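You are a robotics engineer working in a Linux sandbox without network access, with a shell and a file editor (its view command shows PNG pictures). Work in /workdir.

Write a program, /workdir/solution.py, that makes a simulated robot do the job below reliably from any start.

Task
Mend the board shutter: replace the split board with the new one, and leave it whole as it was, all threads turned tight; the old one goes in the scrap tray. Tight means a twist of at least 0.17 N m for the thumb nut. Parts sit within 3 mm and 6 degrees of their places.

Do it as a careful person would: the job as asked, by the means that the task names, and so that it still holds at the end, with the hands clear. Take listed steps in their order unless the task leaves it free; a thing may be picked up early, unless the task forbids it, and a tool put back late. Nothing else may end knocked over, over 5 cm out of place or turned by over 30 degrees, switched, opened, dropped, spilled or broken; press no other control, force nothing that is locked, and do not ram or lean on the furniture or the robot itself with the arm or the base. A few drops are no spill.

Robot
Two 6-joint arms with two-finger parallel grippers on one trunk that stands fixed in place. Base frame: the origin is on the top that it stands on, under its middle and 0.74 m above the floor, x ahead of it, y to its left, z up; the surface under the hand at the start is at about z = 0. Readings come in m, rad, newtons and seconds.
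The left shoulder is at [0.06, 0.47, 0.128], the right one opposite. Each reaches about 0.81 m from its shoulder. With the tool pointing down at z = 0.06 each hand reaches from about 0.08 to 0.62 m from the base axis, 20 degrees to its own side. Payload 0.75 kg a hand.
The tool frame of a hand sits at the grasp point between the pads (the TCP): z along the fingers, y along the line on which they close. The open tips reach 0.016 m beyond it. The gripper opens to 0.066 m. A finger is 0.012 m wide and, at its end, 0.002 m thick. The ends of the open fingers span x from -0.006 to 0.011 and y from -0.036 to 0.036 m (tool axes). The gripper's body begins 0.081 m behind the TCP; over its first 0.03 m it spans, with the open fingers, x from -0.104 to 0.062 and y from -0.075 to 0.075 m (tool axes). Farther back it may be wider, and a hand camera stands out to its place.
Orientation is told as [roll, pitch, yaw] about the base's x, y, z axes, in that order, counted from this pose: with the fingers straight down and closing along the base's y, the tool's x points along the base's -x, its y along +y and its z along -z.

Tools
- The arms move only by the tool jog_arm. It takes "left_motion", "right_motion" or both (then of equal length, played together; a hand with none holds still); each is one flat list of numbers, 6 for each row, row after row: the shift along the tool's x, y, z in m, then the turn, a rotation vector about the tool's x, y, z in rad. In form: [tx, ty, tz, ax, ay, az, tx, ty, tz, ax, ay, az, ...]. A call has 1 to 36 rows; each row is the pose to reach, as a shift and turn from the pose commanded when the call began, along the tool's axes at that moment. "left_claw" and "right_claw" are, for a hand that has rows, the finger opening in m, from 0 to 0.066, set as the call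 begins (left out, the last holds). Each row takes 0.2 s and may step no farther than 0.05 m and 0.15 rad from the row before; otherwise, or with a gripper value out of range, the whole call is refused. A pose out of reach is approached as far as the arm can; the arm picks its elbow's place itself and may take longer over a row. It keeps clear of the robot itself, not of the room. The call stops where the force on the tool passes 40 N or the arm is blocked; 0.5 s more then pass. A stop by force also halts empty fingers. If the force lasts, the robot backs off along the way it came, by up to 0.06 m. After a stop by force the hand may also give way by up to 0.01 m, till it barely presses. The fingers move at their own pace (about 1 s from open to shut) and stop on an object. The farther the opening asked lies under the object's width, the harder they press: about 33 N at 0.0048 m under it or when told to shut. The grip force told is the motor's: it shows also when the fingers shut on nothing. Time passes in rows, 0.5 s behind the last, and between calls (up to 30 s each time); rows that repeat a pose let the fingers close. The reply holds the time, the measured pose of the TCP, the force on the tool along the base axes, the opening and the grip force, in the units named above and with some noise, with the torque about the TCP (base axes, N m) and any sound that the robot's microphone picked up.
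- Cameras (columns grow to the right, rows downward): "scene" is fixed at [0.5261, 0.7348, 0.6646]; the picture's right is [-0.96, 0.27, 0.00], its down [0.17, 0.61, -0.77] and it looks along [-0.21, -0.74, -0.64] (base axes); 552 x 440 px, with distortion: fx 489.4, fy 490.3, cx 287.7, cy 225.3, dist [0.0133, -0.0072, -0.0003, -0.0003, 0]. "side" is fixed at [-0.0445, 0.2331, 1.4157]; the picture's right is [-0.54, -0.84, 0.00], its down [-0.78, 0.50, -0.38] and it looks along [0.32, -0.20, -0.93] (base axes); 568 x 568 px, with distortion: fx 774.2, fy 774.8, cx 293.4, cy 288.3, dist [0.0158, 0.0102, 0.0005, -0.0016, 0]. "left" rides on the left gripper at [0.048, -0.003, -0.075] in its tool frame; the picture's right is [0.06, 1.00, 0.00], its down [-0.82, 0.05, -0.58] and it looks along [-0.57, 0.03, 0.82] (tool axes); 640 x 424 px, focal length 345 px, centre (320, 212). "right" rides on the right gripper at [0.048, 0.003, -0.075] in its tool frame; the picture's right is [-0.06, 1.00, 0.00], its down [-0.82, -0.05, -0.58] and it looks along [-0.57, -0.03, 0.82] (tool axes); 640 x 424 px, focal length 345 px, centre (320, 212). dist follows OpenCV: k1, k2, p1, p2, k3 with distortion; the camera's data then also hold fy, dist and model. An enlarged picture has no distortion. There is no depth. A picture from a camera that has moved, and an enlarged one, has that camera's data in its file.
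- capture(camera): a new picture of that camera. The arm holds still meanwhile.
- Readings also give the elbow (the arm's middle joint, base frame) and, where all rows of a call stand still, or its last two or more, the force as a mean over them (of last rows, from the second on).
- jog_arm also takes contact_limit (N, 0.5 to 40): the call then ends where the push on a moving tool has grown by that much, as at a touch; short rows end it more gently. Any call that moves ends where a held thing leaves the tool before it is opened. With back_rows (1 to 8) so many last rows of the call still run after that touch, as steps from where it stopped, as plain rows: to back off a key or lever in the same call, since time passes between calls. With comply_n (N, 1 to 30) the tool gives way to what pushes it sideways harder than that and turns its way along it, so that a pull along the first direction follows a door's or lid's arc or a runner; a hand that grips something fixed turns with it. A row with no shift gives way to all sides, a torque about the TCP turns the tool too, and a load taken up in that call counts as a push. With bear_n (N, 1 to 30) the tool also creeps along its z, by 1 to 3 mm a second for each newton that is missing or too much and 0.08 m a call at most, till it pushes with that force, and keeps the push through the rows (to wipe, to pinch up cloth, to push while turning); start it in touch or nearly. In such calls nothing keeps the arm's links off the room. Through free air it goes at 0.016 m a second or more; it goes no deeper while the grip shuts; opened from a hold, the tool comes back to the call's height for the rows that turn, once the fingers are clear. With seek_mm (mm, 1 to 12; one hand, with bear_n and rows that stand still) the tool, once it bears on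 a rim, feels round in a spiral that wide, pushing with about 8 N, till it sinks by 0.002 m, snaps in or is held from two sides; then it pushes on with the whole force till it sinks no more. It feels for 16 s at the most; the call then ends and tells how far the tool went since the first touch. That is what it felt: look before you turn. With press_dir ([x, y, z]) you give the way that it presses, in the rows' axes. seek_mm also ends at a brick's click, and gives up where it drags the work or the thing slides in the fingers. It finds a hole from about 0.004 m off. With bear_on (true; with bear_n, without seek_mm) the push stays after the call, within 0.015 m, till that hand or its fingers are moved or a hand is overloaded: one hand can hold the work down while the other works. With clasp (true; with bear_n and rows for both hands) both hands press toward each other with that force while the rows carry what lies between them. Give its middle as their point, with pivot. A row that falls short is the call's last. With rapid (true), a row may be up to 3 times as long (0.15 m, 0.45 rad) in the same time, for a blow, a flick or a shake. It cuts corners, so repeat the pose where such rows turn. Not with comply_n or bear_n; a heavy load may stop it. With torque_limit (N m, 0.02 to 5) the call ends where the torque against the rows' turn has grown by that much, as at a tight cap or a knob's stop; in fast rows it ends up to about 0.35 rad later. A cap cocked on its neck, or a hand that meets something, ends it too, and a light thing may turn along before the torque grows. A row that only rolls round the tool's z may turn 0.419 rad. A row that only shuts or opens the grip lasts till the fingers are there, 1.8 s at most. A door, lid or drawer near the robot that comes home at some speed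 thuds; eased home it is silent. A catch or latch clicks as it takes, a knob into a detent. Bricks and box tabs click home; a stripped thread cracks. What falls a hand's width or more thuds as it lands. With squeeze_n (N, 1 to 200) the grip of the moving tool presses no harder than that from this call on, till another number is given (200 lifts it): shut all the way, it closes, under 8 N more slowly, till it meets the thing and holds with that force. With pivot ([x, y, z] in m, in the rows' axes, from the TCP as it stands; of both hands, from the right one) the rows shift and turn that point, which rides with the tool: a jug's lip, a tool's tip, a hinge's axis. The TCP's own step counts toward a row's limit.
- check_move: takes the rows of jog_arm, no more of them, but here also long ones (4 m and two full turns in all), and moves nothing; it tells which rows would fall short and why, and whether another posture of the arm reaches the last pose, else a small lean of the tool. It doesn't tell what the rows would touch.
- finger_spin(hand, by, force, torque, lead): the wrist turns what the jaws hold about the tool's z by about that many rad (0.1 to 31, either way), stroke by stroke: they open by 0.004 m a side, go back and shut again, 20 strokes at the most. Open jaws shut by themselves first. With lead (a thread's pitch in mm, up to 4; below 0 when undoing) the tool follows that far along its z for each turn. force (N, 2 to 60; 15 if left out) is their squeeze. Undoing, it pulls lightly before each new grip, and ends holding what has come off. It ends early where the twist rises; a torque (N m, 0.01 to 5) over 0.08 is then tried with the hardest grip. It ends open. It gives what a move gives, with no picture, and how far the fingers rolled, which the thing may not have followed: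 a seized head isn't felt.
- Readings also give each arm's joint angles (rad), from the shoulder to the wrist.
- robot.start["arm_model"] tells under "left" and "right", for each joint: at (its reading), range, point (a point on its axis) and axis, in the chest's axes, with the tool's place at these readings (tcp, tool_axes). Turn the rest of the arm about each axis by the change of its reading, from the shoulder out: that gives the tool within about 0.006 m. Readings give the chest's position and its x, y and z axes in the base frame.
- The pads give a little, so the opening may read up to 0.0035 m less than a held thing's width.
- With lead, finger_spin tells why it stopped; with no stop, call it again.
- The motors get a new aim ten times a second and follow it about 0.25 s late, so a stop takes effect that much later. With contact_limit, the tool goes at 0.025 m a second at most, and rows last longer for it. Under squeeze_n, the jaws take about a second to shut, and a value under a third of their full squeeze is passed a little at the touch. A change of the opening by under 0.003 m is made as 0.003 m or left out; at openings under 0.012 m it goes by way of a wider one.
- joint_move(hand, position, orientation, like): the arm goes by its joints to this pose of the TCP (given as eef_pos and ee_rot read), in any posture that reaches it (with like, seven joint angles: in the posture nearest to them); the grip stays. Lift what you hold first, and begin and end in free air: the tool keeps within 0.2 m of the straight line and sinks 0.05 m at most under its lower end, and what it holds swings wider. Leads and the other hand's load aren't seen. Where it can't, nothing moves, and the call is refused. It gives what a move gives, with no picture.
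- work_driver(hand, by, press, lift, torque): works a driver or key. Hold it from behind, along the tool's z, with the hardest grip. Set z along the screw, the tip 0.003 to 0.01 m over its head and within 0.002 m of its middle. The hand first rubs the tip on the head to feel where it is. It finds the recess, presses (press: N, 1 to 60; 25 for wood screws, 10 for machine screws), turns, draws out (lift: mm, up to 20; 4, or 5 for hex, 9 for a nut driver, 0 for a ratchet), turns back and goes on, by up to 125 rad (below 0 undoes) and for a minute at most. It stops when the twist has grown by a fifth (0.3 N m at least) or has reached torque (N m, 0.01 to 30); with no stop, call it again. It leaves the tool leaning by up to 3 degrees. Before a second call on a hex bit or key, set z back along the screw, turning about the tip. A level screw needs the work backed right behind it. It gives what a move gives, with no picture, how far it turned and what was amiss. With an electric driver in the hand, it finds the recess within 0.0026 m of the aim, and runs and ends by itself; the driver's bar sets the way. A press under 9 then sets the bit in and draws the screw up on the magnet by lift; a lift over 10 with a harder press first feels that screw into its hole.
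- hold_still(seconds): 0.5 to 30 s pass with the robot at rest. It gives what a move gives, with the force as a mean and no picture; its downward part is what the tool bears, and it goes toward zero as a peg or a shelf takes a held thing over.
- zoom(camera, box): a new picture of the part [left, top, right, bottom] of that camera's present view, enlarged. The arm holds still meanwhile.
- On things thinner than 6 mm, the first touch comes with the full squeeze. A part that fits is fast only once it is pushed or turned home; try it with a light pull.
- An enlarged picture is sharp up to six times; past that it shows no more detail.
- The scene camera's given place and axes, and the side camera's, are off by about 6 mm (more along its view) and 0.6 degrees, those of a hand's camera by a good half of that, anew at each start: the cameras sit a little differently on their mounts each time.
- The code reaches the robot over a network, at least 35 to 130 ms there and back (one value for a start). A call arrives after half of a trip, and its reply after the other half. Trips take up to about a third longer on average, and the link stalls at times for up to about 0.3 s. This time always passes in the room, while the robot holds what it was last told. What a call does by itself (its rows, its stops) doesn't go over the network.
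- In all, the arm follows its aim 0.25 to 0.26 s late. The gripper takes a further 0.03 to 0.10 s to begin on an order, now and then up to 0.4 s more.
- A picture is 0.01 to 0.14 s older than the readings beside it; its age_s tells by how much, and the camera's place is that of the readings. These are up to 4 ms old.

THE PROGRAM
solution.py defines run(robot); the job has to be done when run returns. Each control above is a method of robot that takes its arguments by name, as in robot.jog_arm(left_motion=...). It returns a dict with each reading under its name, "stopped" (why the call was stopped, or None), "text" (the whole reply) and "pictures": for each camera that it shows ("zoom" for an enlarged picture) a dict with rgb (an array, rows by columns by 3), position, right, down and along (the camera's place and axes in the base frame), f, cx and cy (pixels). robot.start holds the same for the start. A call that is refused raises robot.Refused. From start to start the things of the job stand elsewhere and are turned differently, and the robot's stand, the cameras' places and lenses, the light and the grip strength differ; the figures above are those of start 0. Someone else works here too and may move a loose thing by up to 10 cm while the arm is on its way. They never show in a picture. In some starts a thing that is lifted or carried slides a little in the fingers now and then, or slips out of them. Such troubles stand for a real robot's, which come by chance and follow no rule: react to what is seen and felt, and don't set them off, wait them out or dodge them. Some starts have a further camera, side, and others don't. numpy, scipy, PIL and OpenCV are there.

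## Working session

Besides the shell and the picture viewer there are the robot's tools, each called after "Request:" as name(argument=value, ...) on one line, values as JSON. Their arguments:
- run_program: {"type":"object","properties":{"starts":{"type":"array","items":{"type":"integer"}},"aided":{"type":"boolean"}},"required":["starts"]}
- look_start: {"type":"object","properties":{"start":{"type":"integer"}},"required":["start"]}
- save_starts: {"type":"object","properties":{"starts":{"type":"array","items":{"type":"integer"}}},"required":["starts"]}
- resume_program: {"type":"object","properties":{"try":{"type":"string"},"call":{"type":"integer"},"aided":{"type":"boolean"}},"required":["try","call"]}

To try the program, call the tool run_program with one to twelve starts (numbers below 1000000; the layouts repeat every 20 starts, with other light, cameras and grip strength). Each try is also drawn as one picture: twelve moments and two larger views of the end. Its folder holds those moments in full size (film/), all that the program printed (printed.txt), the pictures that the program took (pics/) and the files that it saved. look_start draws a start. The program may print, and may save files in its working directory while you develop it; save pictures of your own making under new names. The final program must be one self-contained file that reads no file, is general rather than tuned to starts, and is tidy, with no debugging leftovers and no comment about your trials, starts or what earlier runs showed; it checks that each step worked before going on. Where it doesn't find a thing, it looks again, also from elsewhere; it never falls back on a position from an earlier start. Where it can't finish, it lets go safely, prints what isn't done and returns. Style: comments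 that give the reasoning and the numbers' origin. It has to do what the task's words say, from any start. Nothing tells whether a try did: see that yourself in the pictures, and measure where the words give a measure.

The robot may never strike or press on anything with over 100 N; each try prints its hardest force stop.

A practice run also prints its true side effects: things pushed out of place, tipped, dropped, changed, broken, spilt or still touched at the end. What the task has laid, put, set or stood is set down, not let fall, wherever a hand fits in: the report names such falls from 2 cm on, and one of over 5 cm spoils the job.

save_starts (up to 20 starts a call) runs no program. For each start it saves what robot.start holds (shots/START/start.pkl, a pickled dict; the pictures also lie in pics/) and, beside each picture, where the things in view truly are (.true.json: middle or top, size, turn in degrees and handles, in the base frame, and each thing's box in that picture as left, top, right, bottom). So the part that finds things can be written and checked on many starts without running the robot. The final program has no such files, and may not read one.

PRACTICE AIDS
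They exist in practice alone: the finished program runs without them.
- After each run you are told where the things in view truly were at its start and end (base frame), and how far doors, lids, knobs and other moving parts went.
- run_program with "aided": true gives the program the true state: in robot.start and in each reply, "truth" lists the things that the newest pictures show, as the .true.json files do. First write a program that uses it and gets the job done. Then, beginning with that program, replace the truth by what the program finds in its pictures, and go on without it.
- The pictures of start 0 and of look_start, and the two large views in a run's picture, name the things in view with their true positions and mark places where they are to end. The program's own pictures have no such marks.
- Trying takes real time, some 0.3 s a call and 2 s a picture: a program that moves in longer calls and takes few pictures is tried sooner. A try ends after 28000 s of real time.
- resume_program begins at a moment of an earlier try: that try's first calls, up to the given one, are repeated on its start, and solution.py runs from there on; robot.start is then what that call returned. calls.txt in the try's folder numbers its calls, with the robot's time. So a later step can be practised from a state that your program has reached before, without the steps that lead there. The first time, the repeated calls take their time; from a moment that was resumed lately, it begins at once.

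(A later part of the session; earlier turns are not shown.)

```bash
cd /workdir; cat dev/shapes.py dev/eyes.py
```

```text
from dev.vision import *


# ---------------------------------------------------------------- the parts
# Sizes are those of the real parts. Each part's origin lies on its underside. The job's frame is the shutter's:
# origin on the table under its middle, y along the boards. A shape tells its outline, boxes that it fills, covers
# (boxes that hide its own outline), its top's height and the turn after which it looks the same (0 if round).
# A loose part also tells its weight in N, its grips, and rolls: ways in which it may lie after a fall.

JIG_TOP, LEDGE_TOP, BOARD_TOP, STRAP_TOP, STUD_TOP, DOWEL_TOP = 0.012, 0.030, 0.044, 0.048, 0.059, 0.040
STUD_X, STUD_Y = 0.071, 0.105  # studs at (+-x, +-y), dowels and the boards' holes at (0, +-y)
TIP = 0.016  # the fingertips' reach beyond the TCP


def box(x, y, z, margin=0.0):
    """A box from three ranges; a single number is a range about zero."""
    ranges = np.array([(-r, r) if np.isscalar(r) else r for r in (x, y, z)], float)
    return ranges.T + np.outer((-1, 1), (margin, margin, 0))


class Grip:
    """A way to take a part: the tool's pose in its axes, its width between the pads, and a cost that is 0 for
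    the best way. A round part may be taken with any spin about its axis."""

    def __init__(self, T, width, cost, spin=0.0):
        self.T, self.width, self.cost, self.spin = T, width, cost, spin
        self.opening = min(width + 0.012, 0.064)  # a board's fingers then have 4 mm to spare in the 16 mm gaps

    def aim(self, T):
        """The tool's pose for a part at T. A tilt under 0.06 rad is within what a picture gets wrong."""
        return (levelled(T) if tilt_of(T) < 0.06 else T) @ flat(0, 0, 0, self.spin) @ self.T


def bar_grips(axes, width, thickness, places, reaches):
    """Grips from each of a bar's four sides. axes lie in its middle with x along it; places along it and the tips'
    reaches past the near face are listed best first."""
    sizes = (width, thickness)
    return [Grip(axes @ pose(R=rot((side * np.pi / 2, 0, 0))) @ tool_at(x, 0, sizes[1 - side % 2] / 2 + TIP - reach),
                 sizes[side % 2], 40 * abs(x - places[0]) + rank)
            for side in range(4) for x in places for rank, reach in enumerate(reaches)]


class Frame:
    """The two sound boards, which stay on the ledges, and their studs."""
    top, period, rolls = BOARD_TOP, np.pi, ()
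    boards = [box((x - 0.0275, x + 0.0275), 0.17, (LEDGE_TOP, BOARD_TOP)) for x in (-STUD_X, STUD_X)]
    ledges = [box(0.0985, (y - 0.025, y + 0.025), (JIG_TOP, LEDGE_TOP)) for y in (-STUD_Y, STUD_Y)]
    studs = [box((x, x), (y, y), (BOARD_TOP, STUD_TOP), 0.003) for x in (-STUD_X, STUD_X) for y in (-STUD_Y, STUD_Y)]
    boxes = [b - (0, 0, 0.001) for b in boards + ledges] + studs
    covers = [box((x - 0.026, x + 0.026), 0.168, (0.031, 0.043)) for x in (-STUD_X, STUD_X)]
    covers += [box(0.0435, (y - 0.026, y + 0.026), (0.02, 0.032)) for y in (-STUD_Y, STUD_Y)]

    def outline(self, edges, eye, f):
        for lo, hi in self.boards:
            edges.slab(eye, f, lo, hi, 'green', 0.0001, 0.001, creases=True)


class Board:
    top, period, weight = 0.014, np.pi, 1.5
    rolls = [(0, angle, 0) for angle in (0.35, 0.7, 1.2)]
    boxes, covers = [box(0.0275, 0.17, (0.0005, 0.0145), 0.001)], ()
    # Best taken a little off the middle, so that the camera still sees the hole ahead.
    grips = [grip for yaw in (np.pi / 2, -np.pi / 2)
             for grip in bar_grips(flat(0, 0, 0.007, yaw), 0.055, 0.014, (0.025, 0.045, 0.005, -0.02), (0.011, 0.007))]

    def __init__(self, kind):
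        self.kind = kind

    def outline(self, edges, eye, f):
        edges.slab(eye, f, (-0.0275, -0.17, 0), (0.0275, 0.17, self.top), self.kind, 0.00015, 0.001)
        for y in (-STUD_Y, STUD_Y):
            edges.ring((0, y, self.top), 0.005, 'dark', 0.0003)


class Strap:
    """The origin lies midway between the holes, x runs from the barrel to the arrow head."""
    top, period, weight = 0.004, 2 * np.pi, 3.0
    rolls = [(angle, 0, 0) for angle in (-1.5, -1.0, -0.5, 0.5, 1.0, 1.5, np.pi)]
    boxes = [box((-0.128, 0.106), 0.017, (0.0005, 0.005), 0.001), box((-0.128, -0.11), 0.015, (0.0005, 0.018), 0.001)]
    covers = [box((-0.127, -0.111), 0.014, (0.005, 0.015))]
    # Best taken about where it balances; there the tips can reach 4 mm under it, into the gap between two boards.
    grips = bar_grips(flat(0, 0, 0.002), 0.030, 0.004, -0.0325 + np.array((0, 4, -4, 9, -9, 16, -16)) * MM, (0.008, 0.0055))

    def outline(self, edges, eye, f):
        edges.rod(eye, (-0.119, -0.015, 0.009), (-0.119, 0.015, 0.009), 0.009, 'iron', 0.0003, 8)
        edges.omit(eye, *box((-0.117, 0.1), 0.017, (-0.001, 0.005)))  # iron doesn't show against iron
        front, back = (self.top, 0) if eye[2] > self.top / 2 else (0, self.top)
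        for s in (-1, 1):
            for a, b in (((-0.108, 0.015), (0.082, 0.015)), ((0.090, 0.0155), (0.104, 0.002))):
                a, b = np.multiply((a, b), (1, s))
                out = np.r_[unit(((a - b)[1] * s, (b - a)[0] * s)), 0]
                z, sigma = (back, 0.0003) if (eye[:2] - a) @ out[:2] > 0 else (front, 0.0001)
                edges.line((*a, z), (*b, z), out, 'iron', sigma)
        for x in (-STUD_X, STUD_X):
            edges.ring((x, 0, front), 0.0038, 'rim', 0.0002, 10)


class Nut:
    """A knurled head on a narrower collar, 4 mm high."""
    top, period, weight = 0.016, 0, 0.5
    rolls = [(0, angle, 0) for angle in (0.7, np.pi / 2, 2.3, np.pi)]
    boxes, covers = [box(0.0125, 0.0125, (0.0005, 0.016), 0.001)], ()
    grips = [Grip(pose((0, 0, 0.01), rot((0, pitch * DEG, 0))) @ tool_at(0, 0, z), 0.0235, rank, spin * DEG)
             for pitch in (0, 30, -30, 60, -60, 90, -90, 120, -120, 150, -150)
             for spin in range(0, 360, 45) for rank, z in enumerate((0.0095, 0.0125))]

    def outline(self, edges, eye, f):
        edges.rod(eye, (0, 0, 0.004), (0, 0, 0.0153), 0.0123, 'gold', 0.00015)
        if not -0.02 < eye[2] < 0.036:  # seen from the side, the hole is a mere slit
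            edges.ring((0, 0, self.top * (eye[2] > 0)), 0.00333, 'dark', 0.0001)
        if eye[2] < 0.03:
            edges.ring((0, 0, 0), 0.009, 'rim', 0.0004)


def basin(x, y, height):
    """The floor and the walls of an open box."""
    walls = [box((s * x, s * x), y, (0, height), 0.002) for s in (-1, 1)]
    walls += [box(x, (s * y, s * y), (0, height), 0.002) for s in (-1, 1)]
    return [box(x, y, (0, 0.002))] + walls


class Tray:
    top, period, rolls = 0.030, np.pi, ()
    boxes, covers = basin(0.048, 0.1905, top), ()

    def outline(self, edges, eye, f):
        edges.slab(eye, f, (-0.05, -0.1925, 0), (0.05, 0.1925, self.top), 'red', 0.001, 0.003, 0.012)


class Dish:
    top, period, rolls = 0.014, np.pi / 2, ()
    boxes, covers = basin(0.058, 0.058, top), ()

    def outline(self, edges, eye, f):
        edges.slab(eye, f, (-0.06, -0.06, 0.006), (0.06, 0.06, self.top), 'steel', 0.001, 0.001, 0.012)


class Rests:
    """The two sticks on the jig that are meant for the straps."""
    top, period, rolls = 0.008, np.pi, ()
    boxes, covers = [box((x - 0.005, x + 0.005), 0.085, (0, 0.008)) for x in (-0.06, 0.06)], ()

    def outline(self, edges, eye, f):
        for lo, hi in self.boxes:
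            edges.slab(eye, 0, lo, hi, 'pale', 0.0005, 0, 0.001)


class Thing:
    """A part or fixture: its shape, its pose as last known (None while it isn't), its place in the shutter, and
    where it may be laid meanwhile: a support, and a spot in that support's axes."""

    def __init__(self, name, shape, place=None, support=None, spot=None):
        self.name, self.shape, self.place, self.support, self.spot = name, shape, place, support, spot
        self.T = None
        self.turned, self.tight = 0.0, False  # of a nut: how far it has been screwed on, and whether to the full twist

    @property
    def rest(self):
        return self.support.T @ self.spot

    def points(self, T):
        """Points 10 mm apart at most all over the thing, were it at T."""
        grids = [np.meshgrid(*(np.linspace(a, b, int((b - a) / 0.01) + 2) for a, b in zip(*box))) for box in self.shape.boxes]
        return apply(T, np.concatenate([np.stack(grid, -1).reshape(-1, 3) for grid in grids]))

    def middle(self):
        return apply(self.T, (0, 0, self.shape.top / 2))
from dev.arm import *
from dev.link_dev import *


# ---------------------------------------------------------------- knowing where things are

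class Bench:
    """What is known of the things on the bench, and the ways of looking that keep it true."""

    def __init__(self, robot):
        self.link = Link(robot)
        self.arms = [Arm(self.link, side) for side in ('left', 'right')]
        self.frame = Thing('shutter', Frame())
        self.tray = Thing('scrap tray', Tray())
        self.dish = Thing('nut dish', Dish())
        self.rests = Thing('strap rests', Rests())
        self.old = Thing('split board', Board('worn'), flat(0, 0, LEDGE_TOP), self.tray, flat(0, 0, 0.004))
        self.new = Thing('new board', Board('paint'), flat(0, 0, LEDGE_TOP), self.frame)
        # Only the left hand reaches the rests, and only the right one the dish. So the right strap is laid across
        # the dish, its middle over the dish's, and each nut waits on the sound board next to its stud: 45 mm
        # off, which leaves room for the turning fingers, and on the side away from where the strap goes.
        self.straps = [Thing('left strap', Strap(), flat(0, STUD_Y, BOARD_TOP), self.rests, flat(0, 0, 0.008)),
                       Thing('right strap', Strap(), flat(0, -STUD_Y, BOARD_TOP), self.dish, flat(0.0225, 0, 0.013))]
        self.nuts = [Thing('%s %s nut' % (end, side), Nut(), flat(x, s * STUD_Y, STRAP_TOP),
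                           self.frame, flat(x, s * (STUD_Y - 0.045), BOARD_TOP))
                     for side, s in (('right', -1), ('left', 1)) for end, x in (('near', -STUD_X), ('far', STUD_X))]

    def others(self, thing):
        known = [self.frame, self.old, self.new, self.tray, self.dish, self.rests] + self.straps + self.nuts
        return [other for other in known if other is not thing and other.T is not None]

    def headroom(self, points, but):
        """How far these points are above whatever else lies under them, or within 15 mm of that. The jig's own
        stops, which aren't modelled, reach 24 mm."""
        floor = np.full(len(points), 0.024)
        for other in self.others(but):
            for box in other.shape.boxes:
                lo, hi = np.sort(apply(inv(levelled(other.T)) @ other.T, corners(*box)), 0)[[0, -1]]
                local = apply(inv(levelled(other.T)), points)[:, :2]
                over = ((local > lo[:2] - 0.015) & (local < hi[:2] + 0.015)).all(1)
                floor[over] = np.maximum(floor[over], other.T[2, 3] + hi[2])
        return (points[:, 2] - floor).min()

    def room(self, points, but):
        """The least distance of these points from anything else, negative inside it. Besides the things, there is
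        the jig under them and the leaflet, which leans back from just behind the jig's far edge."""
        least = min(points[:, 2].min() - JIG_TOP, (0.235 + 0.6 * points[:, 2] - points[:, 0]).min())
        for other in self.others(but):
            boxes, local = np.array(other.shape.boxes), apply(inv(other.T), points)[:, None]
            out = np.maximum(boxes[:, 0] - local, local - boxes[:, 1])
            least = min(least, (np.linalg.norm(np.maximum(out, 0), axis=2) + np.minimum(out.max(2), 0)).min())
        return least

    # ---- the hand's own pose

    def fix(self, arm, view):
        """Learn the hand's true pose from where the shutter shows in its picture."""
        arm.drift()
        H, screens = arm.where(), self.others(self.frame)
        known = arm.tool_cov()[0] + arm.encoder_cov()
        for cov in (known, known + np.diag([0.005 ** 2] * 3 + [0.02 ** 2] * 3)):
            unsure = np.sqrt(np.diag(cov))
            pixels = view.f * (unsure[:3].max() / 0.15 + unsure[3:].max())
            # Where the pose is too unsure for the nearest edges to be the right ones, many likely poses are tried.
            best = best_fit([view], self.frame.shape, np.eye(4), carried(np.linalg.inv(cov), H), screens,
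                            np.clip(3 * pixels, 8, 25), tries=40 if pixels > 8 else 4)
            self.link.say('  fix', arm.side, '%.2f' % best.share, best.count, 'px %.1f' % pixels, 'surprise', mm(apply(inv(best.T), H[:3, 3]) - H[:3, 3]), mm(-rotvec(best.T[:3, :3])), 'at', mm(H[:3, 3]))  # dev
            view.fits = getattr(view, 'fits', []) + [best]  # dev
            if best.share > 0.6 and best.count > 30:
                true = inv(best.T) @ H
                arm.learn(true, carried(best.info, inv(true)))
                view.camera = arm.camera()
                return True
            if best.count < 60 * best.share or not best.count:  # hardly any of the shutter is in view
                break
        return False

    def shaken(self):
        """The shutter has a millimetre of play in the jig, and may have used it."""
        for arm in self.arms:
            arm.doubt((0, 0, 0), (0.001, 0.001, 0.0001), (0.0005, 0.0005, 0.007))

    # ---- the thing in the fingers

    def check_grip(self, arm):
        """Raise Lost unless the fingers stand as far apart as the thing is wide; the pads give by a millimetre."""
        if not -0.003 < arm.gap - arm.grasp.width < 0.004:
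            raise Lost('the fingers are %.0f mm apart' % (arm.gap / MM))

    def measure_hold(self, arm, view):
        """Find how the held thing sits. The pads fix it across and in yaw; it can slide and swivel between them."""
        thing, H = arm.held, arm.where()
        home, pads = H @ arm.first_hold, H @ pose((0, 0, 0.011))
        usual = spread(0.002, 0.0005, 0.0015, 0.01, 0.01 if thing in self.nuts else 0.04, 0.01)
        slid = spread(0.006, 0.0005, 0.004, 0.04, 0.12, 0.01)
        for prior, tries, enough in ((usual, 8, 0.75), (slid, 40, 0.55)):
            best = best_fit([view], thing.shape, H @ arm.hold, carried(prior, inv(home) @ pads), (), 15, home, tries)
            self.link.say('  hold', thing.name, '%.2f' % best.share, best.count, 'change', mm(step_of(inv(pads) @ best.T @ inv(H @ arm.hold) @ pads)), 'hold', mm(step_of(pose(R=DOWN) @ inv(H) @ best.T)), 'gap', arm.gap)  # dev
            view.fits = getattr(view, 'fits', []) + [best]  # dev
            if best.share > enough and best.count > 15:
                arm.hold = inv(H) @ best.T
                return True
        return False

    def look(self, arm):
        """Take a picture with this hand, and learn from it where the hand is and how it holds what it has."""
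        view = arm.look()
        if arm.held:
            self.check_grip(arm)
            view.shows_held = self.measure_hold(arm, view)
            arm.track()
        view.shows_shutter = self.fix(arm, view)
        arm.track()
        self.link.note(cam=view.camera, tool=arm.where(), things={t.name: t.T for t in self.others(None)}); self.link.show(view, view.fits, 'look')  # dev
        return view

    # ---- things that lie about

    def believable(self, thing, found):
        """Whether enough of the outline was found, and not on something else of the same make."""
        needed = {Nut: 20, Rests: 110}.get(type(thing.shape), 45)  # one of the two rests alone gives about 90
        if found.share < 0.65 or found.least < 4 or found.count < needed:
            return False
        twins = [other.T[:3, 3] for other in self.others(thing) if type(other.shape) is type(thing.shape)]
        if isinstance(thing.shape, Board):
            twins += [(x, 0, LEDGE_TOP) for x in (-STUD_X, STUD_X)]
        size = np.maximum(thing.shape.boxes[0][1] * 0.6, 0.012)
        return all(np.abs(apply(inv(found.T), twin) / size).max() > 1 for twin in twins)

    def confirm(self, view, thing):
        """Measure a thing that should show about where it was last known."""
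        prior = spread(0.005, 0.005, 0.003, 0.02, 0.02, 0.03)
        found = best_fit([view], thing.shape, thing.T, prior, self.others(thing), 15)
        self.link.say('  confirm', thing.name, '%.2f' % found.share, found.count, 'change', mm(step_of(inv(thing.T) @ found.T)), 'at', mm(step_of(found.T)))  # dev
        self.link.show(view, [found], 'confirm ' + thing.name)  # dev
        seen = self.believable(thing, found)
        if seen:
            thing.T = found.T
        return seen

    def sightings(self, views, thing, centre, radius, levels, tumbled=False):
        """Believable poses of a thing within radius of the centre that fit all these pictures. It lies at about
        one of these heights and, unless it may have tumbled, level."""
        screens, rolls = self.others(thing), thing.shape.rolls if tumbled else ()
        prior = spread(0.02, 0.02, 0.012, *[0.2 if tumbled else 0.04] * 2, 0.1)
        finds = [fit(views, thing.shape, T, prior, screens, 15) for view in views for level in levels
                 for T in search(view, thing.shape, np.r_[centre[:2], level], radius, screens, rolls)]
        finds = sorted(finds, key=lambda found: -found.merit)
        finds = [best_fit(views, thing.shape, found.T, 10 * prior, screens, 15) for found in finds[:5]]
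        self.link.say('  scan', thing.name, [('%.2f' % f.share, f.count, int(f.least), *mm(f.T[:3, 3], 0).tolist(), round(tilt_of(f.T) / DEG)) for f in sorted(finds, key=lambda f: -f.merit)[:3]])  # dev
        self.link.note(scan=(thing.name, len(views), centre, radius, levels, tumbled))  # dev
        for k, view in enumerate(views): self.link.show(view, sorted(finds, key=lambda f: -f.merit)[:1], 'scan%d %s' % (k, thing.name))  # dev
        return [found for found in finds if self.believable(thing, found)]

    def adopt(self, thing, finds):
        """Take the best of these as the thing's pose; of a symmetric thing, the like pose that is turned least."""
        if finds:
            T, period = max(finds, key=lambda found: found.merit).T, thing.shape.period
            if isinstance(thing.shape, Board) and T[2, 2] < 0:
                T = T @ pose((0, 0, thing.shape.top), DOWN)
            if period:
                T = T @ flat(0, 0, 0, wrap(yaw_of(T), period) - yaw_of(T))
            elif tilt_of(T) > 0.06:  # tipped about its own y
                T = flat(*T[:3, 3], np.arctan2(T[1, 2], T[0, 2])) @ pose(R=rot((0, tilt_of(T), 0)))
            else:
                T = flat(*T[:3, 3])
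            thing.T = T
        return bool(finds)

    def room_views(self):
        """New pictures from the cameras that stand in the room, in the base frame."""
        views = []
        for name in sorted({'scene', 'side'} & set(self.link.robot.start['pictures'])):
            picture = self.link.call('capture', camera=name)['pictures'][name]
            axes = Rotation.from_matrix(np.array([picture[k] for k in ('right', 'down', 'along')]).T).as_matrix()
            views.append(View(picture, pose(picture['position'], axes)))
        return views
```

```bash
cd /workdir; cat dev/arm.py
```

```text
from dev.shapes import *


# ---------------------------------------------------------------- the hand and its camera

# Corners of one finger in tool axes, y counted from its inner face; measured in the hand cameras' pictures.
TIP_NEAR, TIP_FAR, TIP_OUTER = (0.00835, 0, 0.016), (-0.00155, 0, 0.016), (0.00835, 0.002, 0.016)
ROOT_FAR, ROOT_OUTER = (-0.0213, 0.0054, -0.04), (0.01975, 0.02586, -0.04)
FINGER_HULLS = (
    (TIP_NEAR, TIP_FAR, TIP_OUTER, ROOT_FAR, ROOT_OUTER, (-0.0266, 0.0068, -0.055), (-0.03, 0.05, -0.055)),
    (ROOT_OUTER, (0.01975, 0.008, -0.04), (0.01975, 0.07, -0.04), (-0.03, 0.07, -0.04), (-0.03, 0.02, -0.04)))
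OPEN = 0.066


def finger_points(points, gap, sign):
    return (np.array(points, float) + (0, gap / 2, 0)) * (1, sign, 1)


def hand_points(gap):
    """Points all over the fingers and on the front of the gripper's body, in tool axes."""
    tip = np.array([(x, y, TIP) for x in (-0.0016, 0.0034, 0.0084) for y in (0, 0.002)])
    root = np.array([(x, y, -0.04) for x in (-0.0213, 0, 0.0198) for y in (0.005, 0.026)])
    finger = np.r_[np.linspace(tip, root, 15).reshape(-1, 3), [(x, 0.05, -0.05) for x in (-0.03, 0.02)]]
    body = [(x, y, -0.081) for x in np.linspace(-0.104, 0.062, 7) for y in np.linspace(-0.075, 0.075, 7)]
    return np.r_[finger_points(finger, gap, 1), finger_points(finger, gap, -1), body]


class Fingers:
    """The fingers' outline as the hand's own camera sees it, in tool axes."""
    covers = ()

    def __init__(self, gap):
        self.gap = gap

    def outline(self, edges, eye, f):
        for sign in (-1, 1):
            for a, b, t0, t1, out in ((ROOT_OUTER, TIP_OUTER, 0.3, 0.97, (1, 0, 0)),
                                      (TIP_NEAR, TIP_FAR, 0.15, 0.85, (0, -1, 0)),
                                      (TIP_FAR, ROOT_FAR, 0.03, 0.8, (0, -1, 0))):
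                a, b = finger_points((a, b), self.gap, sign)
                edges.line(a + t0 * (b - a), a + t1 * (b - a), np.multiply(out, (1, sign, 1)), 'dark', 0.0, 0.002)


class Chain:
    """The arm's six turning joints as robot.start tells them."""

    def __init__(self, model, chest):
        self.moving = [i for i, axis in enumerate(model['axis']) if np.linalg.norm(axis) > 0.5]
        self.at = np.array(model['at'])[self.moving]
        self.range = np.array(model['range'])[self.moving]
        self.point = apply(chest, np.array(model['point'])[self.moving])
        self.axis = unit(np.array(model['axis'])[self.moving] @ chest[:3, :3].T)
        self.tool = chest @ pose(model['tcp'], Rotation.from_matrix(np.array(model['tool_axes']).T).as_matrix())
        self.spin = np.sign(self.axis[5] @ self.tool[:3, 2])  # the two arms' last joints count opposite ways

    def forward(self, q):
        """The tool's pose and each joint's point and axis."""
        turns = Rotation.from_rotvec(self.axis * (q - self.at)[:, None]).as_matrix()
        T, points, axes = np.eye(4), [], []
        for p, a, R in zip(self.point, self.axis, turns):
            points.append(apply(T, p))
            axes.append(T[:3, :3] @ a)
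            T = T @ pose(p - R @ p, R)
        return T @ self.tool, np.array(points), np.array(axes)

    def jacobian(self, q):
        """The tool's step, in its own axes, for a turn of each joint."""
        T, points, axes = self.forward(q)
        return np.c_[np.cross(axes, T[:3, 3] - points) @ T[:3, :3], axes @ T[:3, :3]].T

    def load(self, q):
        """The weight's torque on each joint, with rough masses (kg) for the links of such an arm."""
        T, points, axes = self.forward(q)
        middles = np.r_[(points[1:5] + points[2:6]) / 2, [apply(T, (0, 0, -0.1))]]
        weights = np.outer((0.8, 0.35, 0.4, 0.2, 0.6), (0, 0, -9.8))
        return np.array([axes[j] @ np.cross(middles[max(j - 1, 0):] - points[j], weights[max(j - 1, 0):]).sum(0)
                         for j in range(6)])


class Arm:
    """One arm. All poses are true ones in the job's frame: the gap between reading and truth is modelled as joint
    offsets, sag under weight, a shift of the arm's foot and one of the tool, and is learnt from pictures."""

    ERROR_SIZE = np.r_[[0.04] * 6, 1e-5, 0.002, 0.005, 0.012, 0.012, 1e-5, [0.004] * 3, [0.008] * 3, [0.0004] * 3, [0.003] * 3]
    BAND = np.array([2.5, 7, 5, 1, 1, 1.5]) * 1e-3  # rad by which friction lets each joint rest off its aim

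    def __init__(self, link, side):
        self.link, self.side = link, side
        start = link.last
        chest = pose(start['chest position'], np.array(start['chest axes']).T)
        self.chain = Chain(start['arm_model'][side], chest)
        self.sign = 1 if side == 'left' else -1
        # The camera's mount as the robot's description gives it; find_mount refines it.
        self.mount = pose((0.0479, -0.003 * self.sign, -0.0747),
                          rot((0, 0, -0.0597 * self.sign)) @ rot((0, -0.6129, 0)) @ rot((0, 0, np.pi / 2)))
        self.base = np.eye(4)
        self.error = np.zeros(24)
        self.cov = np.diag(self.ERROR_SIZE ** 2)
        self.fixed_at = None
        self.lead = np.zeros(6)
        self.held = self.grasp = None  # the thing in the fingers, and the Grip that it was taken with
        self.hold = self.first_hold = None  # its pose in tool axes, now and as taken

    def reading(self, name):
        return self.link.last[self.side + '_' + name]

    @property
    def q(self):
        return np.array(self.reading('joint angles'))[self.chain.moving]

    @property
    def gap(self):
        return self.reading('finger_gap')

    @property
    def force(self):
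        return self.base[:3, :3] @ self.reading('wrist_force')

    def read_pose(self):
        return pose(self.reading('eef_pos'), Rotation.from_euler('xyz', self.reading('ee_rot')).as_matrix() @ DOWN)

    def model(self, q, error=None):
        """The tool's true pose at joint readings q."""
        e = self.error if error is None else error
        bent = self.chain.forward(q + e[:6] + e[6:12] * self.chain.load(q))[0]
        return self.base @ nudge(e[12:18]) @ bent @ nudge(e[18:24])

    def where(self):
        return self.model(self.q)

    def track(self):
        """Note where the held thing is now."""
        if self.held:
            self.held.T = self.where() @ self.hold

    def solve(self, H, q):
        """Joint readings near q at which the tool truly is at H, or None."""
        for _ in range(40):
            miss = step_of(inv(self.model(q)) @ H)
            if np.abs(miss).max() < 2e-5:
                inside = (q > self.chain.range[:, 0] + 0.02) & (q < self.chain.range[:, 1] - 0.02)
                return q if inside.all() else None
            J = self.chain.jacobian(q)
            turn = np.linalg.solve(J.T @ J + 1e-5 * np.eye(6), J.T @ miss)
            q = q + turn * min(1, 0.3 / np.abs(turn).max())
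        return None

    # ---- seeing

    def camera(self):
        return self.where() @ self.mount

    def look(self):
        """A picture from this hand, with the fingers masked."""
        picture = self.link.call('capture', camera=self.side)['pictures'][self.side]
        return self.mask_fingers(View(picture, self.camera()))

    def look_closer(self, view, X):
        """The part of that view round the point X, enlarged four times."""
        size = np.array((view.w, view.h))
        corner = np.int32(np.clip(view.project(apply(inv(view.camera), X)) - size / 8, 0, 0.75 * size))
        reply = self.link.call('zoom', camera=self.side, box=np.r_[corner, corner + size // 4].tolist())
        return self.mask_fingers(View(reply['pictures']['zoom'], self.camera()))

    def mask_fingers(self, view):
        hidden = np.zeros((view.h, view.w), np.uint8)
        for sign in (-1, 1):
            for hull in FINGER_HULLS:
                uv = view.project(apply(inv(self.mount), finger_points(hull, self.gap, sign)))
                cv2.fillConvexPoly(hidden, cv2.convexHull(np.int32(uv)), 1)
        view.free = cv2.dilate(hidden, np.ones((11, 11), np.uint8)) == 0
        return view

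    def find_mount(self, pictures):
        """Fit the camera's mount to the fingers' outline. The mount is off by some 3 mm and 0.3 degrees."""
        view = View(pictures[self.side], self.mount)
        prior = carried(spread(*[0.003] * 3, *[0.005] * 3), self.mount)
        best = best_fit([view], Fingers(self.gap), np.eye(4), prior, reach=25, tries=20)
        self.link.say('mount', self.side, '%.2f' % best.share, best.count, mm(step_of(best.T)))  # dev
        if best.share > 0.6:
            self.mount = inv(best.T) @ self.mount
        return best.share > 0.6

    def tool_cov(self):
        """How unsure the tool's true pose is just now (a step in tool axes), and its change with the error model."""
        q = self.q
        here = inv(self.model(q))
        J = np.array([step_of(here @ self.model(q, self.error + d)) for d in np.eye(24) * 1e-5]).T / 1e-5
        return J @ self.cov @ J.T, J

    def encoder_cov(self):
        """The encoders count in steps of 1.5 mrad, which is 0.44 mrad rms."""
        J = self.chain.jacobian(self.q)
        return J @ J.T * 0.0005 ** 2

    def doubt(self, at, shift, turn):
        """Allow that the job's frame lies otherwise than thought, by so much shift and turn about a point."""
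        A = adjoint(inv(self.base) @ pose(at))
        self.cov[12:18, 12:18] += A @ np.diag(np.r_[shift, turn] ** 2) @ A.T

    def drift(self):
        """Let the model give a little as the hand travels, for it isn't exact."""
        H = self.where()
        way = 0.0 if self.fixed_at is None else np.linalg.norm(step_of(inv(self.fixed_at) @ H) * (1, 1, 1, .1, .1, .1))
        self.doubt(H[:3, 3], [0.0001 + 0.003 * way] * 3, [0.0004 + 0.01 * way] * 3)
        self.fixed_at = H

    def learn(self, H, info):
        """Take in that the tool truly is at H, known as well as info tells (a Kalman step, iterated)."""
        before = self.error.copy()
        L = np.linalg.cholesky(info + 1e-3 * np.eye(6)).T
        noise = np.eye(6) + L @ self.encoder_cov() @ L.T
        for _ in range(3):
            J = L @ self.tool_cov()[1]
            gain = self.cov @ J.T @ np.linalg.inv(J @ self.cov @ J.T + noise)
            self.error = before + gain @ (L @ step_of(inv(self.where()) @ H) + J @ (self.error - before))
        self.cov = self.cov - gain @ J @ self.cov
        self.cov = (self.cov + self.cov.T) / 2

    # ---- moving

    def jog(self, path, claw=None, touching=False, **options):
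        """Play a path of joint aims. Rows count from the last aim, which leads the readings only while the hand
        presses on something; in free air every move ends with the aim amid the friction's dead band."""
        first = inv(self.chain.forward(self.q + self.lead)[0])
        rows = [float(v) for q in path for v in step_of(first @ self.chain.forward(q)[0])]
        if claw is not None:
            options[self.side + '_claw'] = float(claw)
        reply = self.link.call('jog_arm', **{self.side + '_motion': rows}, **options)
        self.lead = path[-1] - self.q if touching and not reply['stopped'] else np.zeros(6)
        return reply

    def drive(self, goals, claw=None):
        """Go through these joint readings, each joint's aim led by its friction; the last row lets that lead go."""
        path, last, way = [], self.q, np.zeros(6)
        for q in goals:
            turned = np.abs(q - last) > 0.001
            way = np.where(turned, np.sign(q - last), way)
            last = np.where(turned, q, last)
            path.append(q + way * self.BAND)
        while len(path) > 33:  # a call takes 36 rows
            if self.jog(path[:24], claw, touching=True)['stopped']:
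                return
            path = path[24:]
        self.jog(path + [path[-1]] * 2 + [goals[-1]], claw)

    def follow(self, poses, claw=None):
        goals = [self.q]
        for H in poses:
            goals.append(self.solve(H, goals[-1]))
            if goals[-1] is None:
                raise Trouble('the %s arm does not reach %s' % (self.side, np.round(H[:3, 3], 3)))
        self.drive(goals[1:], claw)

    def move(self, H, stride=0.03, claw=None):
        self.follow(between(self.where(), H, stride), claw)

    def posture(self, H):
        """Joint readings for a pose with the fingers about straight down, elbow up, or None if out of reach."""
        dx, dy = apply(inv(self.base), H[:3, 3])[:2] - self.chain.point[0, :2]
        turn = np.arctan2(dy, dx) * self.chain.axis[0, 2]
        q = np.array([turn, 0.4, 1.0, 0.0, 1.8, 0.0])
        level = self.model(q)
        q[5] = wrap(heading(level) - heading(H)) * self.chain.spin
        return self.solve(H, q)

    def elbow_out(self, q):
        """How far the elbow stands out sideways beyond the shoulder, where there may be a wall."""
        points = self.chain.forward(q)[1]
        return (points[2, 1] - points[1, 1]) * self.sign

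    def settle(self, H, allow, tries, point=np.eye(4)):
        """Bring the tool to H within allow: shift and turn, in the job's axes, of a point that rides with it."""
        for _ in range(tries):
            q = self.q
            here = self.model(q) @ point
            A = np.kron(np.eye(2), here[:3, :3]) / np.array(allow)[:, None]
            miss = A @ step_of(inv(here) @ H @ point)
            if np.abs(miss).max() < 1 or np.linalg.norm(self.force) > 20:  # there, or up against something
                break
            J = A @ adjoint(inv(point)) @ self.chain.jacobian(q)
            turn = np.linalg.solve(J.T @ J + np.eye(6) / 0.01 ** 2, J.T @ miss)
            way = np.clip(turn / 0.001, -1, 1)
            self.jog([q + turn + way * self.BAND] * 2 + [q + turn])

    def take_weight(self, weight):
        """Let the next move aim higher by as much as shoulder and elbow (200 and 130 N m a rad) sag under it."""
        levers = -self.where()[2, :3] @ self.chain.jacobian(self.q)[:3]
        self.lead = weight * levers * (0, 1 / 200, 1 / 130, 0, 0, 0)

    def press(self, H, above, beyond, allow):
        """Come down on the pose H from so far above it, and aim so far beyond it. Only the shoulder's joint turns
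        for that, since the friction of the others then keeps the aim that has been settled."""
        q = self.solve(H, self.q)
        if q is None:
            raise Trouble('the %s arm does not reach %s' % (self.side, np.round(H[:3, 3], 3)))
        up = np.eye(6)[1] / (H[:3, :3] @ self.chain.jacobian(q)[:3, 1])[2]  # turn for each metre of height
        start = self.model(q + above * up)
        self.move(start, 0.01)
        self.settle(start, allow, 6, self.hold)
        self.link.say('hover', mm(((self.where() - start) @ self.hold)[:3, 3]), mm(rotvec(self.where()[:3, :3] @ start[:3, :3].T)))  # dev
        q = self.q - np.sign(up) * self.BAND
        self.jog([q - depth * up for depth in np.linspace(0, above + beyond, 7)[1:]], touching=True)

    def sink(self, depth):
        """Aim that much lower, again by the shoulder's joint alone."""
        q = self.q + self.lead
        q[1] -= depth / (self.where()[:3, :3] @ self.chain.jacobian(self.q)[:3, 1])[2]
        self.jog([q] * 2, touching=True)

    @property
    def twist(self):
        """The last joint's angle, counted about the tool's z: the way that tightens is positive."""
        return self.q[5] * self.chain.spin

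    def roll(self, twist, claw=None, stride=0.41, **options):
        """Set the fingers, then turn the last joint alone to this twist."""
        q, angle = self.q + self.lead, (twist - self.twist) * self.chain.spin
        n = int(abs(angle) / stride) + 1
        return self.jog([q + (0, 0, 0, 0, 0, angle * i / n) for i in range(claw is None, n + 1)], claw, **options)

    def creep(self, angle):
        """Aim the last joint a little farther, and wait, so that the torque is read as a mean."""
        self.jog([self.q + self.lead + (0, 0, 0, 0, 0, angle * self.chain.spin)] * 3, touching=True)

    def set_fingers(self, claw):
        self.jog([self.q + self.lead], claw)
```

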